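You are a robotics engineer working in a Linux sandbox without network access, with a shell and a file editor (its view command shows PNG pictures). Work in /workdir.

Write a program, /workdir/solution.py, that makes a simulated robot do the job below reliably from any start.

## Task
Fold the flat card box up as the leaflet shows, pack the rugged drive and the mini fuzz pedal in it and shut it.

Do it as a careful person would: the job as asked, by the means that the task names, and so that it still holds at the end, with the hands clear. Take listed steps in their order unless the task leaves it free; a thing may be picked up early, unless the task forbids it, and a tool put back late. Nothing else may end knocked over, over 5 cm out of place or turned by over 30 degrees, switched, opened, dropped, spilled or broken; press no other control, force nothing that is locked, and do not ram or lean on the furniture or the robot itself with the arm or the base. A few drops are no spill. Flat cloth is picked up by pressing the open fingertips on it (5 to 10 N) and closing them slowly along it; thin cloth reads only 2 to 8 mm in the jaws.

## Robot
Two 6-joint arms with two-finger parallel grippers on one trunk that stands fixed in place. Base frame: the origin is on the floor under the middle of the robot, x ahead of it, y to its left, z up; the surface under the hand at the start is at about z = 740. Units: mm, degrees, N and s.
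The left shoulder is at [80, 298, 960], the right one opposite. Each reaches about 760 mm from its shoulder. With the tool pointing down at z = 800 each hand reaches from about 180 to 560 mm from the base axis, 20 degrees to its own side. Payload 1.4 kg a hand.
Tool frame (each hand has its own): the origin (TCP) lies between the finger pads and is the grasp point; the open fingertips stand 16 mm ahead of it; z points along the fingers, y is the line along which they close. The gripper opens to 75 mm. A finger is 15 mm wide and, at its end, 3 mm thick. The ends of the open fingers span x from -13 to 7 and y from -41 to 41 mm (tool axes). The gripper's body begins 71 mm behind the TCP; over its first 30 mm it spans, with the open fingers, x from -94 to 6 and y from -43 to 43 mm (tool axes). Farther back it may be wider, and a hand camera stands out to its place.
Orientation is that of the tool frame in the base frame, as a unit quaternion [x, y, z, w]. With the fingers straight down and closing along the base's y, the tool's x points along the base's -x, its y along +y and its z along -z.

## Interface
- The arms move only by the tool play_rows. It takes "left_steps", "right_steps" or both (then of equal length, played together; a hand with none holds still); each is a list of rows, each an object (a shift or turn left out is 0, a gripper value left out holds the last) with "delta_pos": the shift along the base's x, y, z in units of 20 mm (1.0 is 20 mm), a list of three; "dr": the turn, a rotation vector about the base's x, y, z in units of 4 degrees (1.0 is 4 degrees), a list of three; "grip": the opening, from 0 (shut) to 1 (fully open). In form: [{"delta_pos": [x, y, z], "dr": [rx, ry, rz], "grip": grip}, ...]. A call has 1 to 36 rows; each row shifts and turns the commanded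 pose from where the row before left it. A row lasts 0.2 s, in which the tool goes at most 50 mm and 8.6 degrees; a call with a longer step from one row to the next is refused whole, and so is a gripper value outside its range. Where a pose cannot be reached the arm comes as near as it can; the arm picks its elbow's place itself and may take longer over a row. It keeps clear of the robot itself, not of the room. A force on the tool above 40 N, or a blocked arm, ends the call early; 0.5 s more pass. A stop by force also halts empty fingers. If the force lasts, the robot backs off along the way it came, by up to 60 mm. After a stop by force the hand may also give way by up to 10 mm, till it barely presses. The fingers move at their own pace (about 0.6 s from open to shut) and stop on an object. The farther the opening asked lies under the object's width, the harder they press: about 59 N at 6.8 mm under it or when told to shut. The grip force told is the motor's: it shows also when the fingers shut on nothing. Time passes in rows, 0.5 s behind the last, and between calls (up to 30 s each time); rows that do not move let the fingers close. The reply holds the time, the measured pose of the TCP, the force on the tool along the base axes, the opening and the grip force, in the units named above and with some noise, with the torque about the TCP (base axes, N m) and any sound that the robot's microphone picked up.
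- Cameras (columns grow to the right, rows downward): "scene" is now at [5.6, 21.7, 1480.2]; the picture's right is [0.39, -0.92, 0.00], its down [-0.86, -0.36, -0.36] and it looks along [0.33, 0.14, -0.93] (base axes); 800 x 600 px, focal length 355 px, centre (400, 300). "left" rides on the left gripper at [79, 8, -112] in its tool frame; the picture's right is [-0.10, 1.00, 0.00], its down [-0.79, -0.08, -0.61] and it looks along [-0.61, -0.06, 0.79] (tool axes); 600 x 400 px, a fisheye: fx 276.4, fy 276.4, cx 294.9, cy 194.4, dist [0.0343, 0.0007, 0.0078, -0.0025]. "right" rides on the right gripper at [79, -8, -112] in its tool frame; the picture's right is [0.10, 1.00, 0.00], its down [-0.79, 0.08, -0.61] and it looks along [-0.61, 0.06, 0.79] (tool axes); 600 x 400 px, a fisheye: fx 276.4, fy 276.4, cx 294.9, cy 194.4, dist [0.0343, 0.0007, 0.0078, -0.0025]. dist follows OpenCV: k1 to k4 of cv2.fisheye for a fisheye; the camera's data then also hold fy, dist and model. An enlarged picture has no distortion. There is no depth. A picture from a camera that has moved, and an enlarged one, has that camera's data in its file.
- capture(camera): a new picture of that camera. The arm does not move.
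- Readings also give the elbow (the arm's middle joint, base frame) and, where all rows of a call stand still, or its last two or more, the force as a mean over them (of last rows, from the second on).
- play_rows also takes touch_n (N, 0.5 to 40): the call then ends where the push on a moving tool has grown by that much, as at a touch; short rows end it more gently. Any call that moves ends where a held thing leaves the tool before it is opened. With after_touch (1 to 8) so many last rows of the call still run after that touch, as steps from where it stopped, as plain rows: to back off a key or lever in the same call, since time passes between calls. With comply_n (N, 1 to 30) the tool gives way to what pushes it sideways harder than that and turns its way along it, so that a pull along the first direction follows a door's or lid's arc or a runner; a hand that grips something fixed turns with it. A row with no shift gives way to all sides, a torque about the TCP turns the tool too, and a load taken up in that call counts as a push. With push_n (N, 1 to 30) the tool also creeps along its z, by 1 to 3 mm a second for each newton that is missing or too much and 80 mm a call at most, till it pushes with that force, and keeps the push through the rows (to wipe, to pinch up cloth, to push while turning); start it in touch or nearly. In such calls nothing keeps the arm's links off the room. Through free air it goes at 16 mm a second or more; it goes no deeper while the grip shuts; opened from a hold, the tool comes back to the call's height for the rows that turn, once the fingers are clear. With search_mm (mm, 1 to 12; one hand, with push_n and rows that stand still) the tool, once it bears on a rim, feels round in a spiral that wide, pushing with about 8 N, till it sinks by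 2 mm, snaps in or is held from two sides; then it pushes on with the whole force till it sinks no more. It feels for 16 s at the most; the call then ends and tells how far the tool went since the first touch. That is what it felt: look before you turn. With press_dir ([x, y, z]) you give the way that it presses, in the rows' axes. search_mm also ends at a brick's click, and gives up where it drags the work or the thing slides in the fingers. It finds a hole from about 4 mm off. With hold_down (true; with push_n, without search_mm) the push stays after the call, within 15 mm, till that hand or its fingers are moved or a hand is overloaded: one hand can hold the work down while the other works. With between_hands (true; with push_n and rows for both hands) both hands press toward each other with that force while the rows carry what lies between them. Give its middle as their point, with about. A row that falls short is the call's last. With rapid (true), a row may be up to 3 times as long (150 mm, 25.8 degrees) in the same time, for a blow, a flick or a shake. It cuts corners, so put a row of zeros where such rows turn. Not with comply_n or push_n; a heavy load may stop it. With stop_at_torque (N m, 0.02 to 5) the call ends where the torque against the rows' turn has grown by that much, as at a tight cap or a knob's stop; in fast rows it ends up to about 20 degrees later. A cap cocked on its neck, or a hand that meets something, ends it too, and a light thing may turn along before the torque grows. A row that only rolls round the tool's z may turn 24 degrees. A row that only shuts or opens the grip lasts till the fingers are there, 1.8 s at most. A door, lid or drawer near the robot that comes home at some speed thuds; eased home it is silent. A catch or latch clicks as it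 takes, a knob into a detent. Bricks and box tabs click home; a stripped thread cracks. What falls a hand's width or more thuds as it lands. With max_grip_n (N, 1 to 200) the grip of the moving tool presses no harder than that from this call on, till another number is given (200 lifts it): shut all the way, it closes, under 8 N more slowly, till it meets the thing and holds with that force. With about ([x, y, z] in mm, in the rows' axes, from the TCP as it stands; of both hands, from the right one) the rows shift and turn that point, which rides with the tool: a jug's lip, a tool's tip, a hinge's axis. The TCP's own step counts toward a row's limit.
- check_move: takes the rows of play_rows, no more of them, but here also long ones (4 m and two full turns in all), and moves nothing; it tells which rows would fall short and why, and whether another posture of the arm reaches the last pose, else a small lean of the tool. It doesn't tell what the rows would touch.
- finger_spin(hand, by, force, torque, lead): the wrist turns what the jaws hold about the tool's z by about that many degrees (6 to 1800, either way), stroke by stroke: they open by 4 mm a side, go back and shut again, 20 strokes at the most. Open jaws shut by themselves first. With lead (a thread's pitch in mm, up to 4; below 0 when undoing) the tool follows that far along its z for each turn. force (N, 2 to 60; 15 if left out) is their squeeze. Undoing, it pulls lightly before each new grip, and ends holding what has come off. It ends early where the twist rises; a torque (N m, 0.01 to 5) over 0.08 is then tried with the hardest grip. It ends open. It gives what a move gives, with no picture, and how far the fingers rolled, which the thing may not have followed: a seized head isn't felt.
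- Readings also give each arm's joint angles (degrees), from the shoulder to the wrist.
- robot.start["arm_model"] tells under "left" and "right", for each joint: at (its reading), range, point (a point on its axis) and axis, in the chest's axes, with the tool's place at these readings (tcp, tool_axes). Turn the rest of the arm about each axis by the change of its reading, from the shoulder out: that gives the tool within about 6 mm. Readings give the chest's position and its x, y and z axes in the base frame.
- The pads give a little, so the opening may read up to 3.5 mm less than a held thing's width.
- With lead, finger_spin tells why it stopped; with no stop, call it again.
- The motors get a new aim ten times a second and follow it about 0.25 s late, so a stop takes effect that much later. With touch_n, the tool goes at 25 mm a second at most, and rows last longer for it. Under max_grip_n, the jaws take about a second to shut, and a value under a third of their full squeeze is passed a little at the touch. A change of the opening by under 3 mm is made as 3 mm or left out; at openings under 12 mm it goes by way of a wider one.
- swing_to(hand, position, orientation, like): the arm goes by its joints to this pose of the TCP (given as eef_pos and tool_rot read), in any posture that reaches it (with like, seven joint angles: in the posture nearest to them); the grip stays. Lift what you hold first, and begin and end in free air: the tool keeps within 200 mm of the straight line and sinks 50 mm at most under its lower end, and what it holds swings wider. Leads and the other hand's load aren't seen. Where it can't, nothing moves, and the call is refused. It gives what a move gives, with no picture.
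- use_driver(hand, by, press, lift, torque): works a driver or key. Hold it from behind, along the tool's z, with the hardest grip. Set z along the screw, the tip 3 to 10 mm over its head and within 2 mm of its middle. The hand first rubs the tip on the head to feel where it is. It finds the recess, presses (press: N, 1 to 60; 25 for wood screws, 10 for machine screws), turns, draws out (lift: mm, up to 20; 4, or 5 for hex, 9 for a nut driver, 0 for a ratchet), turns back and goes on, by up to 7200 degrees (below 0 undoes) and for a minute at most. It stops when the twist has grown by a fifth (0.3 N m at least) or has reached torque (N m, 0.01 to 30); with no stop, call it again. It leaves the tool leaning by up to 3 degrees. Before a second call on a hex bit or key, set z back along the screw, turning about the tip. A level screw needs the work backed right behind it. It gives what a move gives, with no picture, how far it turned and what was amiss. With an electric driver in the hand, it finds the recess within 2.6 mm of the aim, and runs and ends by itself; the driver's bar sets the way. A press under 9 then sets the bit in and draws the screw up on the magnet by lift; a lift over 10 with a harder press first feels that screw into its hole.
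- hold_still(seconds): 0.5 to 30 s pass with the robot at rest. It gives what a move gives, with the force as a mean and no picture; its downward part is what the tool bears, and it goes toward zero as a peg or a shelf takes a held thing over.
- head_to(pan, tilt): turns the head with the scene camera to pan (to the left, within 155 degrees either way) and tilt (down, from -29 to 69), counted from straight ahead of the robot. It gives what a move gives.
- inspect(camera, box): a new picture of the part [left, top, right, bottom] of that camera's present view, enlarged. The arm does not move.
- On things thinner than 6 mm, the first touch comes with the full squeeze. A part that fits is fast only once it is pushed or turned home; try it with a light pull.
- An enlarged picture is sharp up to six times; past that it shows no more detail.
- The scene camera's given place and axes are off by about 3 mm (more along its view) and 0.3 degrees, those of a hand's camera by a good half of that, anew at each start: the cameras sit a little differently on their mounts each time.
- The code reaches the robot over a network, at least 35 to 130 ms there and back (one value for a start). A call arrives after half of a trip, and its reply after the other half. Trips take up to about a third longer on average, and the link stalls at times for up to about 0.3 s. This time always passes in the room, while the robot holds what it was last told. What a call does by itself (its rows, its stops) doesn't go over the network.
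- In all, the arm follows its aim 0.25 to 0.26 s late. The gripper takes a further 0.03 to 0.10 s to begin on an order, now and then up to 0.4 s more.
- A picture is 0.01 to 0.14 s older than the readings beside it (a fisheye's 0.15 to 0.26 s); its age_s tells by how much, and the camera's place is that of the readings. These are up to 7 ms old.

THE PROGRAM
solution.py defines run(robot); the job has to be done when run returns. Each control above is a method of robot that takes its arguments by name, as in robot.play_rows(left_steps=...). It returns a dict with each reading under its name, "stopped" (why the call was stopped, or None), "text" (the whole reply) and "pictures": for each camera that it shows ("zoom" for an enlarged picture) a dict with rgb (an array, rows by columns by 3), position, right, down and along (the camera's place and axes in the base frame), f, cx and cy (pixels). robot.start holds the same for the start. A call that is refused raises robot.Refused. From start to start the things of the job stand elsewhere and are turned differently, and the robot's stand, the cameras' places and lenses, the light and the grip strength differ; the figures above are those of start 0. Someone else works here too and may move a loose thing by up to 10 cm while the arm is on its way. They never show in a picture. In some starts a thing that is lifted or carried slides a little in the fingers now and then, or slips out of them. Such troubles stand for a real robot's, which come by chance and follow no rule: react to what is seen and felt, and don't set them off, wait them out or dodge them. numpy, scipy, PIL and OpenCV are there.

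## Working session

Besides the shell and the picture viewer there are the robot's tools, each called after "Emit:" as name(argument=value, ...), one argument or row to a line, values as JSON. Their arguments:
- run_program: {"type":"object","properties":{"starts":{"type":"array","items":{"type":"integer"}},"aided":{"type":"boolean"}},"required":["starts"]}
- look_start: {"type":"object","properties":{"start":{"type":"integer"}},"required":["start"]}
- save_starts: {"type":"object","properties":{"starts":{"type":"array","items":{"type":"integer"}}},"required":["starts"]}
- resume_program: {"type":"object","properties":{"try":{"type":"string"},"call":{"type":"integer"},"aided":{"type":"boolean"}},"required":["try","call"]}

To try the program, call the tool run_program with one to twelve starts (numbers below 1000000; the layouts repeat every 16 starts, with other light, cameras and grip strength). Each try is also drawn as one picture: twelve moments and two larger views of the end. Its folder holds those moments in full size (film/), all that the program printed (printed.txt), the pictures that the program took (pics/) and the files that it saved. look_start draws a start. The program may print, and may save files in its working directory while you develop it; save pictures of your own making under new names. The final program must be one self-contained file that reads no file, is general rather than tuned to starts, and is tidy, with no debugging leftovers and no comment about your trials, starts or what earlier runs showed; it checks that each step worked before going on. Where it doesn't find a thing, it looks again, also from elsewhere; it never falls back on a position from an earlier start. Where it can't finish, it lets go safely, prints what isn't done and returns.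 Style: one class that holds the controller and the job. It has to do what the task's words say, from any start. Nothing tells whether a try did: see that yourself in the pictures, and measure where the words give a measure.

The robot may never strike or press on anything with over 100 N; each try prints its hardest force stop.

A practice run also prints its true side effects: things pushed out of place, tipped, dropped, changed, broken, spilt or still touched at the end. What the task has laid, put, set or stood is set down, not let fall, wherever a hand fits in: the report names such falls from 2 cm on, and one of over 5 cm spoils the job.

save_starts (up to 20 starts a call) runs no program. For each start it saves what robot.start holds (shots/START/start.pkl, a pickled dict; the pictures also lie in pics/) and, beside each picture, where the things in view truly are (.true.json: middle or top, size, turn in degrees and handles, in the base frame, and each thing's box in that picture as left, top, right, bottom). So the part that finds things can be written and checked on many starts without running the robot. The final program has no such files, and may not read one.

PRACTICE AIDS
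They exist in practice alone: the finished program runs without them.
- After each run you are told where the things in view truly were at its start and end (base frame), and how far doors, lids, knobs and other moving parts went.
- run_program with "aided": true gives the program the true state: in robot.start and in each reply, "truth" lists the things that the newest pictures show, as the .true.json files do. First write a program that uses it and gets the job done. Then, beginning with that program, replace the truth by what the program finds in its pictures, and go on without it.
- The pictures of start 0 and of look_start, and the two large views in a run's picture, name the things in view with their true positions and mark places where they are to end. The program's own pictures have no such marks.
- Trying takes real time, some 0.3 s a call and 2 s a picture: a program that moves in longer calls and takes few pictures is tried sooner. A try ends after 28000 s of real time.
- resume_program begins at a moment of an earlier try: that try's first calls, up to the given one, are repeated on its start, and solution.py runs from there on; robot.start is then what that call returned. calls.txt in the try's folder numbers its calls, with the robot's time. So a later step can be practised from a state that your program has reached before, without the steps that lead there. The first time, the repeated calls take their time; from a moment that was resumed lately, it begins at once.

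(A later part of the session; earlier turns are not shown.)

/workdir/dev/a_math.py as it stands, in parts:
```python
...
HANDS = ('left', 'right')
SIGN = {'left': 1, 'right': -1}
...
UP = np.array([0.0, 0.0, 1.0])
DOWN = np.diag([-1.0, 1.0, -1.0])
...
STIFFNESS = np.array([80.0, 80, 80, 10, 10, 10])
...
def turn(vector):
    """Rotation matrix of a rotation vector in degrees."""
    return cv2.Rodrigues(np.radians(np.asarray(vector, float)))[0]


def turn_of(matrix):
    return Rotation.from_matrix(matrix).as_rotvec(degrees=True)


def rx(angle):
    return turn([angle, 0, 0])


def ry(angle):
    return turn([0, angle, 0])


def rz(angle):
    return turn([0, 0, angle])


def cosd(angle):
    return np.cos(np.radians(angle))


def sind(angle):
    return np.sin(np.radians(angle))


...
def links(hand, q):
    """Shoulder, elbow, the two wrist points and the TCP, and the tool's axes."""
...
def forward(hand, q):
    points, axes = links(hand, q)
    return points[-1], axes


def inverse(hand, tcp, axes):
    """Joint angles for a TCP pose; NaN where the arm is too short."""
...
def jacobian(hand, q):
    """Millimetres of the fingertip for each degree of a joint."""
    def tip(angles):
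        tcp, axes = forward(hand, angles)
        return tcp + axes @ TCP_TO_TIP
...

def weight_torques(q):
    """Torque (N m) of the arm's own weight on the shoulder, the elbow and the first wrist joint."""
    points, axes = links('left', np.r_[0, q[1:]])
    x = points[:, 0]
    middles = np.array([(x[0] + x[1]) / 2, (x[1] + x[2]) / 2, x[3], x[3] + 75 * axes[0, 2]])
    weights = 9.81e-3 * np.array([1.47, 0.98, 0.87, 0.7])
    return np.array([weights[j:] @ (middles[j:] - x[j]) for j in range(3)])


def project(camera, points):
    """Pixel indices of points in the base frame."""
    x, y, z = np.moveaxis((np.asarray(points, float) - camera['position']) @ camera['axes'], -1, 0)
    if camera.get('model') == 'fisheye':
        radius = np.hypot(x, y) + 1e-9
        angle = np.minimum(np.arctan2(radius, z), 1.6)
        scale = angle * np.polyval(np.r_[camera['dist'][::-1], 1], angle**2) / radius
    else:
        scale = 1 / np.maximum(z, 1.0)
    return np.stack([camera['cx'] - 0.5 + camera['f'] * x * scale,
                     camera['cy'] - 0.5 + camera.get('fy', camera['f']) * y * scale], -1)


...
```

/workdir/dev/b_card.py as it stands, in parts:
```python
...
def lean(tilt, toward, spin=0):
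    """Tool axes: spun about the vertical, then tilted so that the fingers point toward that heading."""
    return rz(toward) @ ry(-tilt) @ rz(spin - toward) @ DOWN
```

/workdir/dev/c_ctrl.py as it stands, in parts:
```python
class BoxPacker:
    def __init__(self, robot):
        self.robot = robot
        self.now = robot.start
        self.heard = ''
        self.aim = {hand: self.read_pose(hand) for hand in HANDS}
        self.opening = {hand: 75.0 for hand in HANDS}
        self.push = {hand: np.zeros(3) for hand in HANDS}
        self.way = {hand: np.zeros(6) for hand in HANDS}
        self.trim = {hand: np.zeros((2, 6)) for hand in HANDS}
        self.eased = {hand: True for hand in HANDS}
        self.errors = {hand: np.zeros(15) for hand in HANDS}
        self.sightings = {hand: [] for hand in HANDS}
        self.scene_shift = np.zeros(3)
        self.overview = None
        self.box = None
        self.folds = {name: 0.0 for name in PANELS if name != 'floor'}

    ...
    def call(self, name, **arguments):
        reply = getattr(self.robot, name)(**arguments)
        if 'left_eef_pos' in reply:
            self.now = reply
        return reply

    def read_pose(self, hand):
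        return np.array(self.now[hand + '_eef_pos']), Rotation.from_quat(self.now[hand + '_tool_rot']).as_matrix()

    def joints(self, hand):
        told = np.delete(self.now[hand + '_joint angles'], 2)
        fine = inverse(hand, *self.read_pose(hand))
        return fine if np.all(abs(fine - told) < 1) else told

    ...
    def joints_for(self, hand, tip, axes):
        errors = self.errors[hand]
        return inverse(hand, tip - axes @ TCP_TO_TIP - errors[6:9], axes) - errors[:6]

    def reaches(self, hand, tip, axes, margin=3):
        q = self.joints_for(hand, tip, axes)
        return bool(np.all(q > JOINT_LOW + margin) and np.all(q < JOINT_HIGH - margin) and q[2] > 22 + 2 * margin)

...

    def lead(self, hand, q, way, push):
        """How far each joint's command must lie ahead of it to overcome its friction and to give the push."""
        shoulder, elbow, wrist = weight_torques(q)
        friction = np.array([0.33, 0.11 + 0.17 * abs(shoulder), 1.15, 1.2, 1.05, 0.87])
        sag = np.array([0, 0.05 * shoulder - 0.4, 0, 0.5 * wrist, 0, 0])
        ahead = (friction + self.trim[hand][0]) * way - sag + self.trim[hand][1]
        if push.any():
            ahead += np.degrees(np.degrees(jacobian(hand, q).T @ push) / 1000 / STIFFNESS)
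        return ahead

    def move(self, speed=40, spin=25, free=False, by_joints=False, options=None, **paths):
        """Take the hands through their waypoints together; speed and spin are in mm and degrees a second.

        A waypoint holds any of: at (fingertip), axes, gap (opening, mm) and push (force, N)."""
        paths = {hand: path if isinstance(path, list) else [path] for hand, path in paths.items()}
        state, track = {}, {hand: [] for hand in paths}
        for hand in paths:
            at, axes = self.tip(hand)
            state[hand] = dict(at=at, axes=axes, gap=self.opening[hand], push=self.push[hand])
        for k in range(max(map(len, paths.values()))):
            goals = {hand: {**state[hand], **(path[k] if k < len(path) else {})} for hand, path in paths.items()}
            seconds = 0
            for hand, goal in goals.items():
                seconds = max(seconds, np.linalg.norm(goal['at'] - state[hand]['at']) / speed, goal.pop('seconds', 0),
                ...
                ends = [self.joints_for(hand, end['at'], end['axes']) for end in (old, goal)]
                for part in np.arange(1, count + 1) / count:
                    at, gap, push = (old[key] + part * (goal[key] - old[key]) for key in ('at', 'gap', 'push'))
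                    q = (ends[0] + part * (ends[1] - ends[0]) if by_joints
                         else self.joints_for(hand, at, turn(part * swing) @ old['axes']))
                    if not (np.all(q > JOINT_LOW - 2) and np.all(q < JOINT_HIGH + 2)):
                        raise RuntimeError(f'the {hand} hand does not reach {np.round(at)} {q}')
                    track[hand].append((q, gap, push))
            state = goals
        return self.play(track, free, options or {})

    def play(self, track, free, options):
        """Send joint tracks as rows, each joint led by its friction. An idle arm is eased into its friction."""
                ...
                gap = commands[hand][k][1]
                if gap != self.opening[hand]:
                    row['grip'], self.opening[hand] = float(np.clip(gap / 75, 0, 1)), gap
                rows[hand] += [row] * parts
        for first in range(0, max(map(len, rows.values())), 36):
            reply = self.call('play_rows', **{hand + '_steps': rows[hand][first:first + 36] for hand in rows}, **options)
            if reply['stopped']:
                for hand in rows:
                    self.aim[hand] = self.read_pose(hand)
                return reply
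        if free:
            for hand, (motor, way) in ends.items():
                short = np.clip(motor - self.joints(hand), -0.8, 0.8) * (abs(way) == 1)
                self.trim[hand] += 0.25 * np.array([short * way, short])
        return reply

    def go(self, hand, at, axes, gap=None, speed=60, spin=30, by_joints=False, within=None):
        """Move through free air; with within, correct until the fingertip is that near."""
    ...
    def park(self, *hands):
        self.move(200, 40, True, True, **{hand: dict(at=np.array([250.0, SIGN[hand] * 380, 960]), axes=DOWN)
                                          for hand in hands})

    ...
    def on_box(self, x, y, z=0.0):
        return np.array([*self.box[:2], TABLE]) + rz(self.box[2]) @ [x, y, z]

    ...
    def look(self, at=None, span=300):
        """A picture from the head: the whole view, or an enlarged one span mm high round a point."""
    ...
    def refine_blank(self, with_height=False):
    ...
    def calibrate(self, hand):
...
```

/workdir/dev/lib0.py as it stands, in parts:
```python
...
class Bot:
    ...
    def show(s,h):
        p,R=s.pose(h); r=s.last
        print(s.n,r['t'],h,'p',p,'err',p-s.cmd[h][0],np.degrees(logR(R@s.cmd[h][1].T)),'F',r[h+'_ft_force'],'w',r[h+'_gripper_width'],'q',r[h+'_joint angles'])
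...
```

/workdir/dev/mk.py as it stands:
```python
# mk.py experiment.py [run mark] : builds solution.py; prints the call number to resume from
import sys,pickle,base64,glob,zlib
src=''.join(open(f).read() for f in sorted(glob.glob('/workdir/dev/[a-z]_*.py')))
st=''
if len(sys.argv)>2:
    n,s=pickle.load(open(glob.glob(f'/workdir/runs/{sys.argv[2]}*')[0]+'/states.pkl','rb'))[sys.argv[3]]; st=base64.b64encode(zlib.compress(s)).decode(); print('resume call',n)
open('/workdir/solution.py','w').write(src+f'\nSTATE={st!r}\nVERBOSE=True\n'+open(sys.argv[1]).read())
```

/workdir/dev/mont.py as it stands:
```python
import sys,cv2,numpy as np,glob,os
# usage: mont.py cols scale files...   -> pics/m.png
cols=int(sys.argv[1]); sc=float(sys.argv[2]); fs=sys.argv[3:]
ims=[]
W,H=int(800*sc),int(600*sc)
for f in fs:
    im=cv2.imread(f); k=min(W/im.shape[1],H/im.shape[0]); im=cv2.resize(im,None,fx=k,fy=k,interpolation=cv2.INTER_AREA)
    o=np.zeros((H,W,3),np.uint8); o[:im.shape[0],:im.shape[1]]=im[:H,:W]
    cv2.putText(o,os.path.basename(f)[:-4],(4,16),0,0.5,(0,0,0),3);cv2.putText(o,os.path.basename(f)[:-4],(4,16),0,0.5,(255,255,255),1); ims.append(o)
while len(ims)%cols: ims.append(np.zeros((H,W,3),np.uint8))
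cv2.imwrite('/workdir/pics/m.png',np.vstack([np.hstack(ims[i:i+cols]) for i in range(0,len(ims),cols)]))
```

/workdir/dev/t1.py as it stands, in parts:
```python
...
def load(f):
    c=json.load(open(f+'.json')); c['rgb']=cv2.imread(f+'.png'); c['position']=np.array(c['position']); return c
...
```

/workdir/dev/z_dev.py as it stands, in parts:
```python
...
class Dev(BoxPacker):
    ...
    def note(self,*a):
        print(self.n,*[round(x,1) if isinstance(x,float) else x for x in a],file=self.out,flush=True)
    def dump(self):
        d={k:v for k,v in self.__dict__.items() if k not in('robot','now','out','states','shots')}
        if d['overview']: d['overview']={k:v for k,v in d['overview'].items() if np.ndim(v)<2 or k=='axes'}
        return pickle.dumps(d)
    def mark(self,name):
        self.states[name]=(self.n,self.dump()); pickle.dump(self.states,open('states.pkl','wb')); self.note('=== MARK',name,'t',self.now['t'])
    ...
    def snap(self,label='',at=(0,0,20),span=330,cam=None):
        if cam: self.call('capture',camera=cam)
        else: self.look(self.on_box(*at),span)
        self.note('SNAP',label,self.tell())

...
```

```bash
cd /workdir; d=$(ls -d runs/* | tail -1); cat $d/log.txt
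```

```text
2    l [-146.1  298.8  220.1] err [-1.6 -1.1  0.1] F [4.9 1.8 2.3] w 75.0
2    r [-239.  -454.4  218.5] err [-1.9  0.1 -1.5] F [ 3.7 -4.2  4. ] w 75.0
4 True [427.7  94.9   6.7] [ 0.   0.  -4.5]
5    l [ -3.3  69.7 126.7] err [-3.3 -0.3 -3.3] F [-5.9  3.9 -1.4] w 0.0
7 sight left 202 [-2.6 -0.3  0.4 -1.2 -0.2  1.6] [ 2. -2. -6.]
8    l [16.6 73.9 75.2] err [-3.4  3.9 -4.8] F [-0.  -0.1  3.1] w 0.0
10 sight left 162 [-0.7  2.9  0.5 -0.6 -0.6  0.2] [0. 0. 0.]
11    l [-16.4  88.8  60.4] err [ 3.6 -1.2  0.4] F [-7.9  1.5  1.2] w 0.0
13 sight left 153 [ 2.5  1.4  0.8  0.2  0.1 -0.3] [0. 0. 0.]
14    l [36.7 19.7 69.1] err [-3.3 -0.3 -0.9] F [ 6.6 -3.4 -2.5] w 0.0
16 sight left 161 [-0.   1.7 -1.2  0.4  0.  -0.4] [0. 0. 0.]
17    l [44.7 57.6 71.7] err [ 4.7 -2.4  1.7] F [-7.   6.   1.1] w 0.0
19 sight left 142 [-0.  -2.2  0.7  0.4  0.2  0.1] [0. 0. 0.]
20    l [-1.5 -1.  76.8] err [-1.5 -1.  -3.2] F [ 4.3 -5.4 -3.4] w 0.0
22 sight left 167 [ 3.  -4.3  2.   0.6  0.3 -0.5] [0. 0. 0.]
23    l [-46.   42.5  69.5] err [ 4.   2.5 -0.5] F [-0.6  0.3 -5.1] w 0.0
25 sight left 228 [0.6 0.9 0.4 0.2 0.2 0. ] [0. 0. 0.]
26    l [61.1 60.3 70.4] err [1.1 0.3 0.4] F [ 3.1 -1.5  1.9] w 0.0
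28 sight left 168 [-2.6 -1.4  1.9  0.1 -0.1  0.3] [0. 0. 0.]
28 [-0.2 -0.   0.  -1.6 -0.4 -4.9 -7.6 -7.9 -0.4  1.4 -0.5 -3.7  0.   0.   0. ] [[-0.1  0.  -0.2  0.4  0.4  1. ]
 [ 0.1 -0.2 -0.2  0.3  0.   0.2]]
29    l [-143.2  302.4  220.2] err [ 0.1 -1.4  0.2] F [-1.  -1.9 -3.6] w 0.0
30    r [ -5.3 -68.1 126. ] err [-5.3  1.9 -4. ] F [-9.9 -6.4 -0.3] w 0.0
32 sight right 208 [ 1.  -7.  -4.   2.2  0.8 -1.7] [0. 0. 2.]
33    r [ 17.4 -72.3  72.7] err [-2.6 -2.3 -7.3] F [0.5 0.1 3.5] w 0.0
35 sight right 162 [ 1.  -2.6 -0.4 -0.  -0.1  1.8] [ 0.  0. -2.]
36    r [-15.  -87.6  62.3] err [5.  2.4 2.3] F [-12.6  -5.5   0.3] w 0.0
38 sight right 159 [ 0.6 -1.2 -0.2 -0.3 -0.   0.1] [0. 0. 0.]
39    r [ 34.  -20.6  69.9] err [-6.  -0.6 -0.1] F [ 9.9  6.2 -2.2] w 0.0
41 sight right 185 [ 2.2 -0.2  0.9 -0.3  0.   0.2] [0. 0. 0.]
42    r [ 44.3 -56.9  70.1] err [4.3 3.1 0.1] F [-10.6 -11.2  -0.1] w 0.0
44 sight right 175 [-0.1 -1.3 -1.3 -0.1  0.  -0.1] [0. 0. 0.]
45    r [-1.7  1.2 78. ] err [-1.7  1.2 -2. ] F [ 6.7  9.8 -2.2] w 0.0
47 sight right 161 [-0.4  2.6 -1.  -0.3 -0.   0.4] [0. 0. 0.]
48    r [-45.6 -42.   71.7] err [ 4.4 -2.   1.7] F [-10.3  -7.    0. ] w 0.0
50 sight right 192 [-0.7 -1.1  0.4 -0.3  0.  -0.2] [0. 0. 0.]
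51    r [ 61.4 -59.5  70.6] err [1.4 0.5 0.6] F [10.   7.2 -1.3] w 0.0
53 sight right 167 [-0.9  0.   0.7  0.1 -0.1 -0.1] [0. 0. 0.]
53 [-1.1  0.4 -0.2 -0.9 -2.4 -0.5 -5.5 -7.   0.2 -1.2  0.5  0.9  0.  -0.  -0. ] [[ 0.  -0.2 -0.3  0.6  0.4  1. ]
 [-0.  -0.2 -0.   0.1 -0.1 -0. ]]
54    r [-233.6 -449.9  218.8] err [-1.8  1.1 -1.2] F [ 5.7 -0.4  2.3] w 0.0
55 True [427.7  95.    6.7]
55 === MARK cal t 72.9
56    l [-0.4 59.2 61.3] err [-0.4 -0.8  1.3] F [-6.5  1.7  1.8] w 0.0
57    l [ 1.1 62.5 19.1] err [ 1.1  2.5 -0.9] F [1.2 0.7 3.9] w 0.0
58    l [18.6 58.8 19.9] err [-1.4 -1.2 -0.1] F [-7.7  2.   1.6] w 0.0
59    l [20.6 38.  19.5] err [ 0.6 -2.  -0.5] F [-5.6  2.   2.3] w 0.0
60    l [17.7 43.9 22.9] err [-2.3 -1.1 -2.1] F [ 7.1 -3.9 -3.9] w 0.0
61    l [-0.6 59.3  9. ] err [-0.6 -0.7 -1. ] F [ 7.9 -3.3 -4.9] w 0.0
62    l [ 1.9 62.2 10.7] err [-0.1  0.2  0.7] F [ 3.7 -1.5 -4.5] w 0.0
63    l [ 0.8 59.6  6.6] err [ 0.8 -0.4  0.6] F [0.8 0.5 4.7] w 0.0
64 SNAP  B=-0 F=-0 I=-0 lb=0 lf=-0 lw=0 ls=0 L=-0 rb=0 rf=-0 rs=0 T=-0 box=[430.0, 100.0, 741.0],7.0,tilt0
65 SNAP  B=-0 F=-0 I=-0 lb=0 lf=-0 lw=0 ls=0 L=-0 rb=0 rf=-0 rs=0 T=-0 box=[430.0, 100.0, 741.0],7.0,tilt0
66    l [ 0.1 61.9  3.5] err [0.1 1.9 0.5] F [ 0.1 -0.5  8.6] w 0.0
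67    l [-0.1 61.2  2.9] err [-0.1  1.2 -0.1] F [-8.   4.1 11.3] w 0.0
68    l [-0.5 61.8  2.5] err [-0.5  1.8 -0.5] F [-4.9  3.5 12.1] w 0.0
69    l [-0.7 62.7  1.3] err [-0.7  2.7 -1.7] F [-3.4  2.6 20.2] w 0.0
70 SNAP  B=0 F=0 I=-0 lb=0 lf=0 lw=0 ls=0 L=-0 rb=0 rf=-0 rs=0 T=0 box=[430.0, 100.0, 741.0],7.0,tilt0
71 SNAP  B=0 F=0 I=-0 lb=0 lf=0 lw=0 ls=0 L=-0 rb=0 rf=-0 rs=0 T=0 box=[430.0, 100.0, 741.0],7.0,tilt0
72    l [ 1.4 60.8 62.1] err [1.4 0.8 2.1] F [-1.7 -1.7 -4.1] w 0.0
73    l [-141.7  304.2  218.8] err [ 1.5  0.4 -1.2] F [5.6 0.  2.3] w 0.0
74    r [ -3.5 -58.4  57.1] err [-3.5  1.6 -2.9] F [-9.9 -5.2  0.6] w 0.0
75    r [  1.5 -59.2  21.4] err [1.5 0.8 1.4] F [0.6 1.5 4.7] w 0.0
76    r [ 18.1 -60.3  21.4] err [-1.9 -0.3  1.4] F [-12.6  -5.4   0.9] w 0.0
77    r [ 20.3 -42.6  20.3] err [ 0.3 -2.6  0.3] F [-12.4  -7.7   1.7] w 0.0
78    r [ 14.2 -46.3  23.4] err [-5.8 -1.3 -1.6] F [10.8  7.8 -3.6] w 0.0
79    r [  0.9 -58.3  11.3] err [0.9 1.7 1.3] F [10.   6.5 -2.7] w 0.0
80    r [  3.4 -61.1  10.4] err [1.4 0.9 0.4] F [10.6  6.  -3.7] w 0.0
81    r [ -3.4 -62.7   5.7] err [-3.4 -2.7 -0.3] F [ 0.5 -0.5  3.8] w 0.0
82 SNAP  B=-0 F=0 I=-0 lb=0 lf=0 ls=0 L=-0 rb=0 rf=0 rw=0 rs=0 T=0 box=[425.0, 103.0, 742.0],7.0,tilt0
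83 SNAP  B=-0 F=0 I=-0 lb=0 lf=0 ls=0 L=-0 rb=0 rf=0 rw=0 rs=0 T=0 box=[425.0, 103.0, 742.0],7.0,tilt0
84    r [ -4.  -62.2   2.6] err [-4.  -2.2 -0.4] F [-9.8 -7.3  5.5] w 0.0
85    r [ -3.6 -63.4   1.9] err [-3.6 -3.4 -1.1] F [-10.2  -5.1   9.4] w 0.0
86    r [ -4.5 -63.3   0.3] err [-4.5 -3.3 -2.7] F [-6.3 -5.7 14.9] w 0.0
87    r [ -5.4 -64.   -1.3] err [-5.4 -4.  -4.3] F [-4.4 -3.6 23.1] w 0.0
88 SNAP  B=0 F=0 I=-0 lb=0 lf=0 ls=0 L=0 rb=0 rf=0 rw=0 rs=0 T=-0 box=[425.0, 103.0, 741.0],7.0,tilt0
89 SNAP  B=0 F=0 I=-0 lb=0 lf=0 ls=0 L=0 rb=0 rf=0 rw=0 rs=0 T=-0 box=[425.0, 103.0, 741.0],7.0,tilt0
90    r [  6.6 -59.7  69.3] err [6.6 0.3 9.3] F [ 8.1  4.3 -0.9] w 0.0
91    r [-232.7 -450.2  219.5] err [-0.9  0.8 -0.5] F [4.1 0.  2.1] w 0.0
91 === MARK end t 114.6
```

```bash
cd /workdir; cat > dev/e4.py <<'EOF'
VERBOSE=False
def experiment(d):
    rng=np.random.default_rng(0); data=[]
    d.park(*HANDS)
    for big in range(7):
        base={}
        for h in HANDS:
            s=SIGN[h]
            while True:
                r=rng.uniform(230,620); a=rng.uniform(-10,15); p=np.array([60+r*cosd(a),s*(300+r*sind(a)),880]); 
                A=rz(s*a)@ry(-rng.uniform(0,40))@rx(rng.uniform(-30,30))@rz(rng.uniform(-80,80))@DOWN
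                if d.reaches(h,p,A,12) and p[0]<600: break
            base[h]=(p,A)
        d.move(150,40,False,True,**{h:dict(at=base[h][0],axes=base[h][1],gap=0) for h in HANDS})
        for k in range(10):
            q0={h:d.joints(h) for h in HANDS}; g={}; sc=rng.choice([.15,.5,1]); 
            for h in HANDS:
                while True:
                    p,A=d.tip(h); g[h]=dict(at=p+sc*(base[h][0]-p+rng.uniform(-30,30,3)),axes=turn(sc*rng.uniform(-4,4,3))@A)
                    if d.reaches(h,g[h]['at'],g[h]['axes']): break
            sp=rng.choice([15,30,60]); t0=d.now['t']
            d.move(sp,25,False,**{h:dict(g[h]) for h in HANDS}); q1={h:d.joints(h) for h in HANDS}; t1=d.now['t']
            d.call('hold_still',seconds=1)
            for h in HANDS: data.append(dict(h=h,q0=q0[h],qd=d.joints_for(h,g[h]['at'],g[h]['axes']),qc=inverse(h,*d.aim[h]),q1=q1[h],q2=d.joints(h),way=d.way[h].copy(),T=t1-t0,F=d.now[h+'_ft_force']))
    pickle.dump(data,open('fr.pkl','wb'))
EOF
python3 dev/mk.py dev/e4.py
```

```text
(no output)
```

Emit:
run_program(
  starts=[10,7],
)

```text
start 10: the program ran to its end; ended at 237 s after 148 calls; force stops 0; side effects: none; picture: runs/006_start10/film.png
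truly, at the start (base frame, mm): flat card box middle [507.0, 239.0, 741.0], turned -146.0 degrees; rugged drive middle [594.0, -88.0, 749.0], turned -5.0 degrees; flat card box inside top [508.0, 238.0, 743.0], turned -146.0 degrees; mini fuzz pedal middle [470.0, -59.0, 756.0], turned -80.0 degrees; flat card box right front ear middle [363.0, 251.0, 741.0], turned to -0.0 degrees (shut 90.0, open 0.0); flat card box right side middle [413.0, 176.0, 741.0], turned to 0.0 degrees (shut 90.0, open 0.0); cleaner bottle cap middle [391.0, -320.0, 748.0], turned 90.0 degrees; flat card box front wall middle [458.0, 312.0, 741.0], turned to -0.0 degrees (shut 90.0, open 0.0); flat card box wall top middle [444.0, 333.0, 741.0], turned to 0.0 degrees (shut 90.0, open 0.0); flat card box inner wall middle [430.0, 353.0, 741.0], turned to 0.0 degrees (shut 90.0, open 0.0); flat card box right back ear middle [463.0, 103.0, 741.0], turned to 0.0 degrees (shut 90.0, open 0.0); flat card box back wall middle [557.0, 166.0, 741.0], turned to 0.0 degrees (shut 90.0, open 0.0); flat card box left front ear middle [550.0, 377.0, 741.0], turned to -0.0 degrees (shut 90.0, open 0.0); flat card box right lid wing middle [519.0, 37.0, 741.0], turned to 0.0 degrees (shut 90.0, open 0.0); caddy middle [514.0, -500.0, 766.0], turned -90.0 degrees; flat card box left side middle [601.0, 302.0, 741.0], turned to 0.0 degrees (shut 90.0, open 0.0)
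truly, at the end (base frame, mm): flat card box middle [507.0, 239.0, 741.0], turned -146.0 degrees; rugged drive middle [594.0, -88.0, 749.0], turned -5.0 degrees; flat card box inside top [508.0, 238.0, 743.0], turned -146.0 degrees; mini fuzz pedal middle [470.0, -59.0, 756.0], turned -80.0 degrees; flat card box left side middle [601.0, 302.0, 741.0], turned to 0.0 degrees (shut 90.0, open 0.0); flat card box left front ear middle [550.0, 377.0, 741.0], turned to -0.0 degrees (shut 90.0, open 0.0); cleaner bottle cap middle [391.0, -320.0, 748.0], turned 90.0 degrees; flat card box front wall middle [458.0, 312.0, 741.0], turned to -0.0 degrees (shut 90.0, open 0.0); flat card box left back ear middle [650.0, 230.0, 741.0], turned to 0.0 degrees (shut 90.0, open 0.0); flat card box wall top middle [444.0, 333.0, 741.0], turned to 0.0 degrees (shut 90.0, open 0.0); flat card box back wall middle [557.0, 166.0, 741.0], turned to 0.0 degrees (shut 90.0, open 0.0); flat card box inner wall middle [430.0, 353.0, 741.0], turned to 0.0 degrees (shut 90.0, open 0.0); duster middle [536.0, -244.0, 756.0], its own corners [[522.0, -128.0, 742.0], [463.0, -217.0, 741.0], [452.0, -337.0, 741.0], [604.0, -250.0, 741.0]], 29% lying open; flat card box left lid wing middle [690.0, 152.0, 741.0], turned to 0.0 degrees (shut 90.0, open 0.0); flat card box right side middle [413.0, 176.0, 741.0], turned to 0.0 degrees (shut 90.0, open 0.0); flat card box lid middle [603.0, 97.0, 741.0], turned to 0.0 degrees (shut 90.0, open 0.0)
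truly, parts that move: flat card box right front ear turns from 90 (shut) to 0 (open) degrees: -0 at the start, -0 to -0 on the way, -0 at the end; flat card box right side turns from 90 (shut) to 0 (open) degrees: 0 at the start, 0 to 0 on the way, 0 at the end; flat card box front wall turns from 90 (shut) to 0 (open) degrees: -0 at the start, -0 to -0 on the way, -0 at the end; flat card box wall top turns from 90 (shut) to 0 (open) degrees: 0 at the start, 0 to 0 on the way, 0 at the end; flat card box inner wall turns from 90 (shut) to 0 (open) degrees: 0 at the start, 0 to 0 on the way, 0 at the end; flat card box right back ear turns from 90 (shut) to 0 (open) degrees: 0 at the start, 0 to 0 on the way, 0 at the end; flat card box back wall turns from 90 (shut) to 0 (open) degrees: 0 at the start, 0 to 0 on the way, 0 at the end; flat card box left front ear turns from 90 (shut) to 0 (open) degrees: -0 at the start, -0 to -0 on the way, -0 at the end

start 7: the program ran to its end; ended at 239 s after 148 calls; force stops 0; side effects: none; picture: runs/006_start7/film.png
truly, at the start (base frame, mm): flat card box middle [468.0, 97.0, 741.0], turned -71.0 degrees; rugged drive middle [626.0, -120.0, 749.0], turned -119.0 degrees; flat card box inside top [470.0, 98.0, 743.0], turned -71.0 degrees; mini fuzz pedal middle [380.0, -175.0, 756.0], turned 94.0 degrees; flat card box left front ear middle [345.0, 174.0, 741.0], turned to -0.0 degrees (shut 90.0, open 0.0); flat card box inner wall middle [338.0, 52.0, 741.0], turned to 0.0 degrees (shut 90.0, open 0.0); flat card box wall top middle [361.0, 60.0, 741.0], turned to -0.0 degrees (shut 90.0, open 0.0); flat card box front wall middle [385.0, 68.0, 741.0], turned to -0.0 degrees (shut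 90.0, open 0.0); flat card box left side middle [431.0, 204.0, 741.0], turned to 0.0 degrees (shut 90.0, open 0.0); flat card box right front ear middle [420.0, -39.0, 741.0], turned to -0.0 degrees (shut 90.0, open 0.0); flat card box left back ear middle [513.0, 232.0, 741.0], turned to 0.0 degrees (shut 90.0, open 0.0); flat card box right side middle [505.0, -10.0, 741.0], turned to 0.0 degrees (shut 90.0, open 0.0); flat card box back wall middle [551.0, 126.0, 741.0], turned to -0.0 degrees (shut 90.0, open 0.0); duster middle [486.0, -344.0, 756.0], its own corners [[472.0, -228.0, 742.0], [413.0, -317.0, 741.0], [402.0, -437.0, 741.0], [553.0, -351.0, 741.0]], 29% lying open; cleaner bottle cap middle [341.0, -420.0, 748.0], turned 90.0 degrees; dust brush middle [600.0, -255.0, 776.0], turned -90.0 degrees
truly, at the end (base frame, mm): flat card box middle [468.0, 97.0, 741.0], turned -71.0 degrees; rugged drive middle [626.0, -120.0, 749.0], turned -119.0 degrees; flat card box inside top [470.0, 98.0, 743.0], turned -71.0 degrees; mini fuzz pedal middle [380.0, -175.0, 756.0], turned 94.0 degrees; head cleaner bottle middle [595.0, -435.0, 780.0], turned -90.0 degrees; duster middle [486.0, -344.0, 756.0], its own corners [[472.0, -228.0, 742.0], [413.0, -317.0, 741.0], [402.0, -437.0, 741.0], [553.0, -351.0, 741.0]], 29% lying open; swab tube middle [600.0, -315.0, 780.0], turned -90.0 degrees; folded teal t-shirt middle [465.0, 457.0, 771.0], turned -89.0 degrees; splicing tape roll middle [650.0, -370.0, 746.0], turned -90.0 degrees; dust brush middle [600.0, -255.0, 776.0], turned -90.0 degrees; folded teal t-shirt middle [473.0, 462.0, 750.0], turned -91.0 degrees; cleaner bottle cap middle [341.0, -420.0, 748.0], turned 90.0 degrees; flat card box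 left back ear middle [513.0, 232.0, 741.0], turned to 0.0 degrees (shut 90.0, open 0.0); caddy middle [464.0, -600.0, 766.0], turned -90.0 degrees; flat card box left side middle [431.0, 204.0, 741.0], turned to 0.0 degrees (shut 90.0, open 0.0); flat card box left lid wing middle [598.0, 252.0, 741.0], turned to 0.0 degrees (shut 90.0, open 0.0)
truly, parts that move: flat card box left front ear turns from 90 (shut) to 0 (open) degrees: -0 at the start, -0 to -0 on the way, -0 at the end; flat card box inner wall turns from 90 (shut) to 0 (open) degrees: 0 at the start, 0 to 0 on the way, 0 at the end; flat card box wall top turns from 90 (shut) to 0 (open) degrees: -0 at the start, -0 to -0 on the way, -0 at the end; flat card box front wall turns from 90 (shut) to 0 (open) degrees: -0 at the start, -0 to -0 on the way, -0 at the end; flat card box left side turns from 90 (shut) to 0 (open) degrees: 0 at the start, 0 to 0 on the way, 0 at the end; flat card box right front ear turns from 90 (shut) to 0 (open) degrees: -0 at the start, -0 to -0 on the way, -0 at the end; flat card box left back ear turns from 90 (shut) to 0 (open) degrees: 0 at the start, 0 to 0 on the way, 0 at the end; flat card box right side turns from 90 (shut) to 0 (open) degrees: 0 at the start, 0 to 0 on the way, 0 at the end
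```

```bash
cd /workdir; cat > dev/t7.py <<'EOF'
exec(open('dev/a_math.py').read())
import pickle,glob
np.set_printoptions(precision=2,suppress=True)
im=np.full((900,1500,3),255,np.uint8)
for ri,f in enumerate(sorted(glob.glob('runs/006*/fr.pkl'))):
  D=pickle.load(open(f,'rb'))
  for x in D:
    col=[(0,0,255),(0,150,0),(255,0,0),(0,0,0)][ri*2+(x['h']=='left')]
    g=weight_torques(x['q1'])
    for j in range(6):
        gg=[0,g[0]/13,(g[1]-3.5)/2.5,(g[2]+.3)/1.3,(x['q1'][4]-50)/80,0][j]
        if j in(0,5): gg=g[0]/13
        e=x['qc'][j]-x['q1'][j]; mv=x['qd'][j]-x['q0'][j]
        cv2.circle(im,(int(j*250+125+np.clip(np.sign(mv)*abs(mv)**.5*40,-120,120)),int(150-e*50)),2,col,-1)
        cv2.circle(im,(int(j*250+gg*240),int(450-e*50)),2,col,-1)
        cv2.circle(im,(int(j*250+125+np.clip(mv/(x['T']-.6)*12,-120,120)),int(750-(x['q2'][j]-x['q1'][j])*200)),2,col,-1)
for y in (100,150,200,400,450,500,750,730,770): cv2.line(im,(0,y),(1500,y),(180,180,180))
for j in range(6): cv2.line(im,(j*250,0),(j*250,900),(0,0,0))
cv2.imwrite('pics/m.png',im)
EOF
python3 dev/t7.py
```

```text
(no output)
```

View /workdir/pics/m.png

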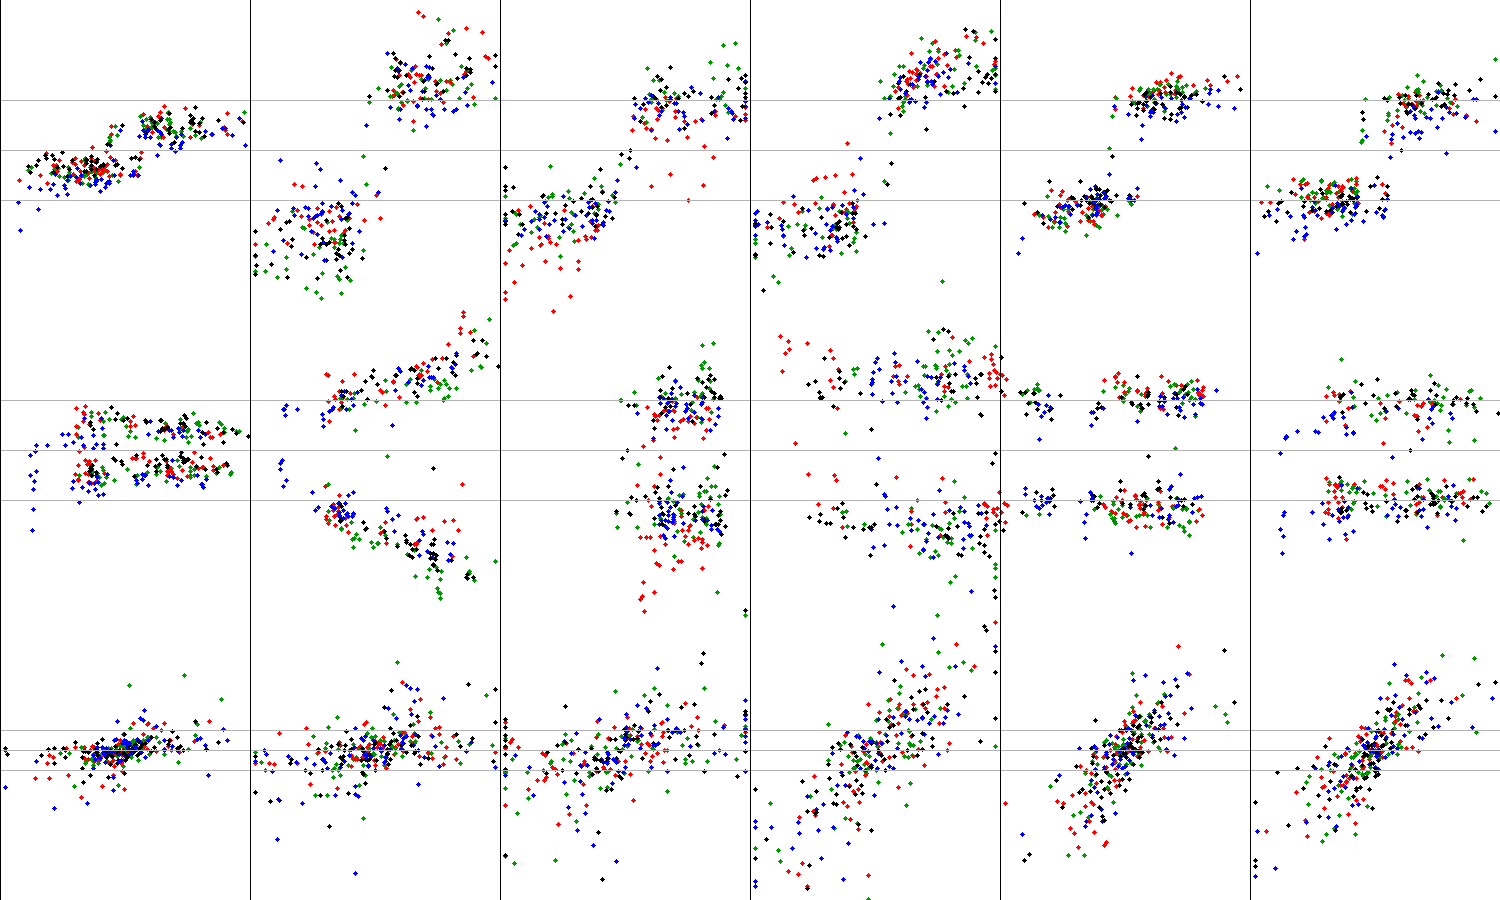

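```bash
cd /workdir; cat > dev/t7.py <<'EOF'
exec(open('dev/a_math.py').read())
import pickle,glob
np.set_printoptions(precision=2,suppress=True,linewidth=200)
im=np.full((800,1500,3),255,np.uint8)
for ri,f in enumerate(sorted(glob.glob('runs/006*/fr.pkl'))):
 for hi,h in enumerate(HANDS):
  D=[x for x in pickle.load(open(f,'rb')) if x['h']==h]; r=ri*2+hi; o=[]
  for j in range(6):
    I=[i for i,x in enumerate(D) if abs(x['way'][j])==1 and abs(x['qd'][j]-x['q0'][j])>.3 and (x['q1'][j]-x['q0'][j])*x['way'][j]>.15]
    s=np.array([D[i]['way'][j] for i in I]); g=np.array([np.r_[0,weight_torques(D[i]['q1']),0,0][j] for i in I]); e=np.array([D[i]['qc'][j]-D[i]['q2'][j] for i in I])
    A=np.c_[s,s*g*(j==1),s*0+1]; c=np.linalg.lstsq(A,e,rcond=1e-6)[0]; res=e-A@c; o.append(f'{c}{res.std():.2f}')
    for i,v,ss in zip(I,res,s): cv2.circle(im,(int(j*250+i*3.5),int(r*200+100-v*120)),2,(0,0,255) if ss>0 else (255,0,0),-1)
  print(*o)
  cv2.line(im,(0,r*200+100),(1500,r*200+100),(180,180,180))
for j in range(6): cv2.line(im,(j*250,0),(j*250,900),(0,0,0))
cv2.imwrite('pics/m.png',im)
EOF
python3 dev/t7.py; cat runs/006*/log.txt
```

```text
[ 0.43  0.   -0.01]0.13 [ 0.54  0.13 -0.47]0.26 [ 1.17  0.   -0.  ]0.37 [ 1.38  0.   -0.08]0.30 [ 1.11  0.   -0.06]0.15 [0.82 0.   0.07]0.16
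[0.39 0.   0.07]0.17 [ 0.55  0.12 -0.05]0.33 [ 1.11  0.   -0.74]0.54 [1.16 0.   0.29]0.29 [1.07 0.   0.06]0.17 [ 0.76  0.   -0.03]0.20
[0.37 0.   0.11]0.14 [ 0.56  0.12 -0.21]0.18 [ 1.01  0.   -0.04]0.29 [ 1.24  0.   -0.16]0.28 [0.87 0.   0.03]0.18 [ 0.89  0.   -0.02]0.19
[ 0.44  0.   -0.23]0.21 [ 0.35  0.13 -0.09]0.20 [ 1.    0.   -0.26]0.23 [ 1.2   0.   -0.03]0.27 [ 0.89  0.   -0.16]0.19 [ 0.78  0.   -0.35]0.28
148 === MARK end t 237.3
148 === MARK end t 239.0
```

View /workdir/pics/m.png

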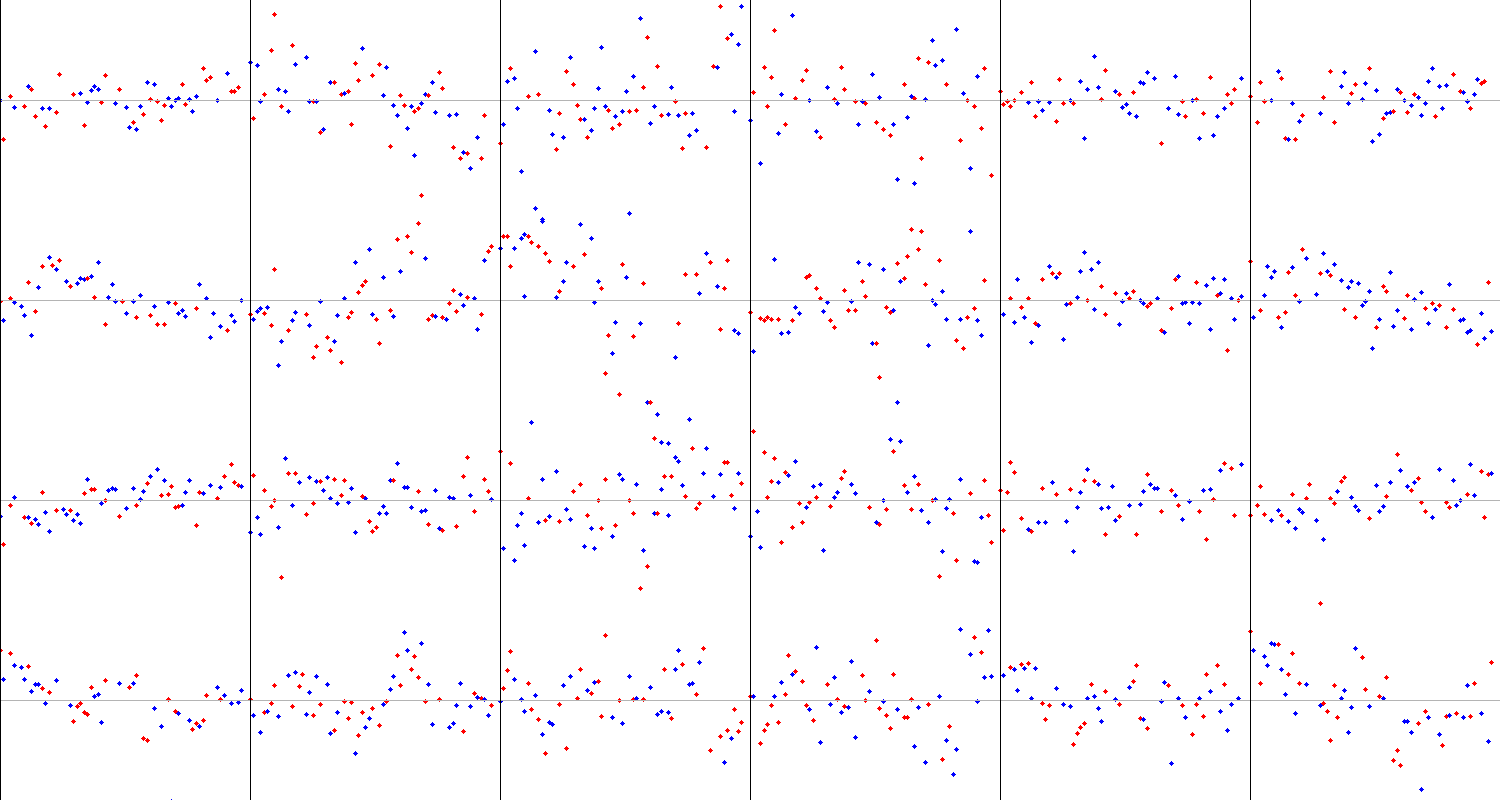

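```bash
cd /workdir; python3 - <<'EOF'
import re
s=open('dev/c_ctrl.py').read()
s=s.replace("""        self.trim = {hand: np.zeros((2, 6)) for hand in HANDS}
""","""        self.drag = {hand: np.ones(6) for hand in HANDS}
        self.doubt = {hand: np.diag([0.3] * 3 + [0.01] * 3 + [0.1**2] * 6) for hand in HANDS}
""")
a=s.index("    def lead("); b=s.index("    def move(")
s=s[:a]+'''    def lead(self, hand, q, way, push):
        """How far each joint's command must lie ahead of it to overcome its friction and to give the push."""
        ahead = friction(q) * self.drag[hand] * way
        if push.any():
            ahead += np.degrees(np.degrees(jacobian(hand, q).T @ push) / 1000 / STIFFNESS)
        return ahead

    def learn(self, hand, wanted, way):
        """Kalman update of the commanded pose and the joints' friction from where a free move ended."""
        q = self.joints(hand)
        tcp, axes = forward(hand, q)
        ahead = [forward(hand, q + step) for step in 0.01 * np.eye(6)]
        rates = np.array([np.r_[at - tcp, turn_of(turned @ axes.T)] for at, turned in ahead]).T / 0.01
        slid = abs(way) == 1
        model = np.c_[np.linalg.inv(rates), -np.diag(friction(q) * way)][slid]
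        noise = np.diag(np.array([0.12, 0.2, 0.25, 0.3, 0.2, 0.2])[slid]**2)
        gain = self.doubt[hand] @ model.T @ np.linalg.inv(model @ self.doubt[hand] @ model.T + noise)
        change = gain @ np.clip(q - wanted, -2.5, 2.5)[slid]
        self.doubt[hand] -= gain @ model @ self.doubt[hand]
        self.aim[hand] = self.aim[hand][0] + change[:3], turn(change[3:6]) @ self.aim[hand][1]
        self.drag[hand] += change[6:]

'''+s[b:]
s=s.replace("""                    self.aim[hand] = self.read_pose(hand)
                return reply
        if free:
            for hand, (motor, way) in ends.items():
                short = np.clip(motor - self.joints(hand), -0.8, 0.8) * (abs(way) == 1)
                self.trim[hand] += 0.25 * np.array([short * way, short])
""","""                    self.aim[hand] = self.read_pose(hand)
                    self.doubt[hand] += np.diag([30.0] * 3 + [1.0] * 3 + [0] * 6)
                return reply
        for hand in rows:
            self.doubt[hand] += np.diag([0.15] * 3 + [0.001] * 3 + [0] * 6)
            if free and hand in ends:
                self.learn(hand, *ends[hand])
""")
s=s.replace("""            state = goals
""","""            state = goals
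        for steps in track.values():
            steps += steps[-1:] * (2 if speed > 80 else 1 if free else 0)
""")
open('dev/c_ctrl.py','w').write(s)
s=open('dev/a_math.py').read()
a=s.index("def weight_torques"); b=s.index("def project")
s=s[:a]+'''def friction(q):
    """Degrees by which the joints trail their commands; the shoulder's grows with the weight that it bears."""
    points, axes = links('left', np.r_[0, q[1:]])
    x = points[:, 0] - points[0, 0]
    load = 9.81e-3 * (1.47 * x[1] / 2 + 0.98 * (x[1] + x[2]) / 2 + 0.87 * x[3] + 0.7 * (x[3] + 75 * axes[0, 2]))
    return np.array([0.41, 0.5 + 0.125 * abs(load), 1.1, 1.3, 1.0, 0.85])


'''+s[b:]
open('dev/a_math.py','w').write(s)
EOF
cat > dev/e3.py <<'EOF'
def experiment(d):
    global VERBOSE
    VERBOSE=False
    t=d.truth['flat card box']; d.box=np.array([*t['centre'][:2],t['yaw']+90])
    d.call('head_to',pan=10,tilt=62); d.park(*HANDS); d.look()
    d.note(d.refine_blank(True),d.box,d.scene_shift)
    for h in HANDS:
        d.calibrate(h); d.note(d.errors[h],d.drag[h]); d.park(h)
    d.note(d.refine_blank(),d.box)
    d.mark('cal'); VERBOSE=True
    B=rz(d.box[2])
    A=B@lean(30,50,50)
    d.go('right',d.on_box(0,-20,50),A,60,150,by_joints=True)
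    d.go('right',d.on_box(0,-20,10),A)
    d.move(right=dict(at=d.on_box(0,-20,4),push=-12*UP))
    A=B@lean(20,-90,0); gap=60; off=-A[:,1]*gap/2
    def P(y,z): return d.on_box(0,y,z)+off
    d.go('left',P(143,50),A,gap,150,by_joints=True)
    d.go('left',P(143,6),A,speed=40)
    d.move(20,left=dict(at=P(143,1),push=-2*UP))
    d.snap('down',at=(0,130,0),span=100); d.snap(cam='left')
    d.move(15,left=[dict(at=P(135,1)),dict(push=B@[0,-4,-1])])
    d.snap('in',at=(0,130,0),span=100)
    def arc(a,r,f): return dict(at=P(91.4+r*cosd(a),1+r*sind(a)),push=B@[0,-f*cosd(a),-f*sind(a)])
    for a in (10,20,30,45):
        d.move(15,left=[arc(a-5,43.6,4),arc(a,43.6,4)]); d.snap(a,at=(0,100,0),span=200)
    d.snap(cam='left')
    d.mark('s45')
EOF
python3 dev/mk.py dev/e3.py
cat > dev/show.sh <<'EOF'
#!/bin/bash
# show.sh [n pictures] [cols] [scale] [start]: log after the first mark + montage of the last n pictures
cd /workdir; d=$(ls -d runs/*${4:+_start$4} | tail -1); echo $d $(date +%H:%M); grep -v ' sight ' $d/log.txt | tail -${L:-70}
python3 dev/mont.py ${2:-3} ${3:-0.6} $(ls $d/pics/*.png | tail -${1:-6})
EOF
chmod +x dev/show.sh
```

```text
(no output)
```

Emit:
run_program(
  starts=[2],
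  aided=true,
)

```text
start 2: the program ran to its end; ended at 104 s after 74 calls; force stops 0; side effects: post box is still touched; picture: runs/007_start2/film.png
truly, at the start (base frame, mm): flat card box middle [430.0, 100.0, 741.0], turned -83.0 degrees; rugged drive middle [468.0, -135.0, 749.0], turned 177.0 degrees; flat card box inside top [432.0, 100.0, 743.0], turned -83.0 degrees; mini fuzz pedal middle [333.0, -101.0, 756.0], turned -61.0 degrees; folded teal t-shirt middle [414.0, 507.0, 771.0], turned -89.0 degrees; folded teal t-shirt middle [423.0, 512.0, 750.0], turned -91.0 degrees; cleaner bottle cap middle [291.0, -370.0, 748.0], turned 90.0 degrees; caddy middle [414.0, -550.0, 766.0], turned -90.0 degrees; duster middle [436.0, -294.0, 756.0], its own corners [[422.0, -178.0, 742.0], [363.0, -267.0, 741.0], [352.0, -387.0, 741.0], [504.0, -300.0, 741.0]], 29% lying open; head cleaner bottle middle [545.0, -385.0, 780.0], turned -90.0 degrees; cracked roller middle [375.0, -750.0, 747.0], turned -90.0 degrees; flat card box left front ear middle [327.0, 201.0, 741.0], turned to -0.0 degrees (shut 90.0, open 0.0); swab tube middle [550.0, -265.0, 780.0], turned -90.0 degrees; flat card box left side middle [417.0, 212.0, 741.0], turned to 0.0 degrees (shut 90.0, open 0.0); teal t-shirt middle [699.0, 520.0, 775.0], its own corners (two of the hem, then the upper outer ends) [[618.0, 525.0, 742.0], [694.0, 543.0, 741.0], [715.0, 422.0, 741.0], [638.0, 593.0, 743.0]], the middle of its top edge [790.0, 468.0, 742.0], 17% lying open; flat card box left back ear middle [504.0, 222.0, 741.0], turned to 0.0 degrees (shut 90.0, open 0.0)
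truly, at the end (base frame, mm): flat card box middle [430.0, 100.0, 741.0], turned -83.0 degrees; rugged drive middle [468.0, -135.0, 749.0], turned 177.0 degrees; flat card box inside top [432.0, 100.0, 743.0], turned -83.0 degrees; mini fuzz pedal middle [333.0, -101.0, 756.0], turned -61.0 degrees; flat card box left side middle [417.0, 212.0, 741.0], turned to 0.0 degrees (shut 90.0, open 0.0); flat card box right side middle [443.0, -13.0, 741.0], turned to 0.0 degrees (shut 90.0, open 0.0); flat card box front wall middle [342.0, 89.0, 741.0], turned to 0.0 degrees (shut 90.0, open 0.0); flat card box left front ear middle [327.0, 201.0, 742.0], turned to 0.0 degrees (shut 90.0, open 0.0); flat card box back wall middle [518.0, 110.0, 741.0], turned to 0.0 degrees (shut 90.0, open 0.0); flat card box left back ear middle [504.0, 222.0, 742.0], turned to 0.0 degrees (shut 90.0, open 0.0); flat card box wall top middle [318.0, 87.0, 742.0], turned to -0.0 degrees (shut 90.0, open 0.0); flat card box right front ear middle [353.0, -23.0, 742.0], turned to 0.0 degrees (shut 90.0, open 0.0); flat card box right back ear middle [530.0, -2.0, 742.0], turned to 0.0 degrees (shut 90.0, open 0.0); flat card box inner wall middle [293.0, 84.0, 742.0], turned to -0.0 degrees (shut 90.0, open 0.0); flat card box left lid wing middle [591.0, 222.0, 742.0], turned to -0.0 degrees (shut 90.0, open 0.0); flat card box lid middle [600.0, 120.0, 742.0], turned to -0.0 degrees (shut 90.0, open 0.0)
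truly, parts that move: flat card box left front ear turns from 90 (shut) to 0 (open) degrees: -0 at the start, -0 to -0 on the way, 0 at the end; flat card box left side turns from 90 (shut) to 0 (open) degrees: 0 at the start, 0 to 0 on the way, 0 at the end; flat card box left back ear turns from 90 (shut) to 0 (open) degrees: 0 at the start, 0 to 0 on the way, 0 at the end; flat card box inner wall turns from 90 (shut) to 0 (open) degrees: -0 at the start, -0 to -0 on the way, -0 at the end; flat card box wall top turns from 90 (shut) to 0 (open) degrees: -0 at the start, -0 to -0 on the way, -0 at the end; flat card box front wall turns from 90 (shut) to 0 (open) degrees: -0 at the start, -0 to -0 on the way, 0 at the end; flat card box back wall turns from 90 (shut) to 0 (open) degrees: -0 at the start, -0 to -0 on the way, 0 at the end; flat card box right side turns from 90 (shut) to 0 (open) degrees: 0 at the start, 0 to 0 on the way, 0 at the end
```

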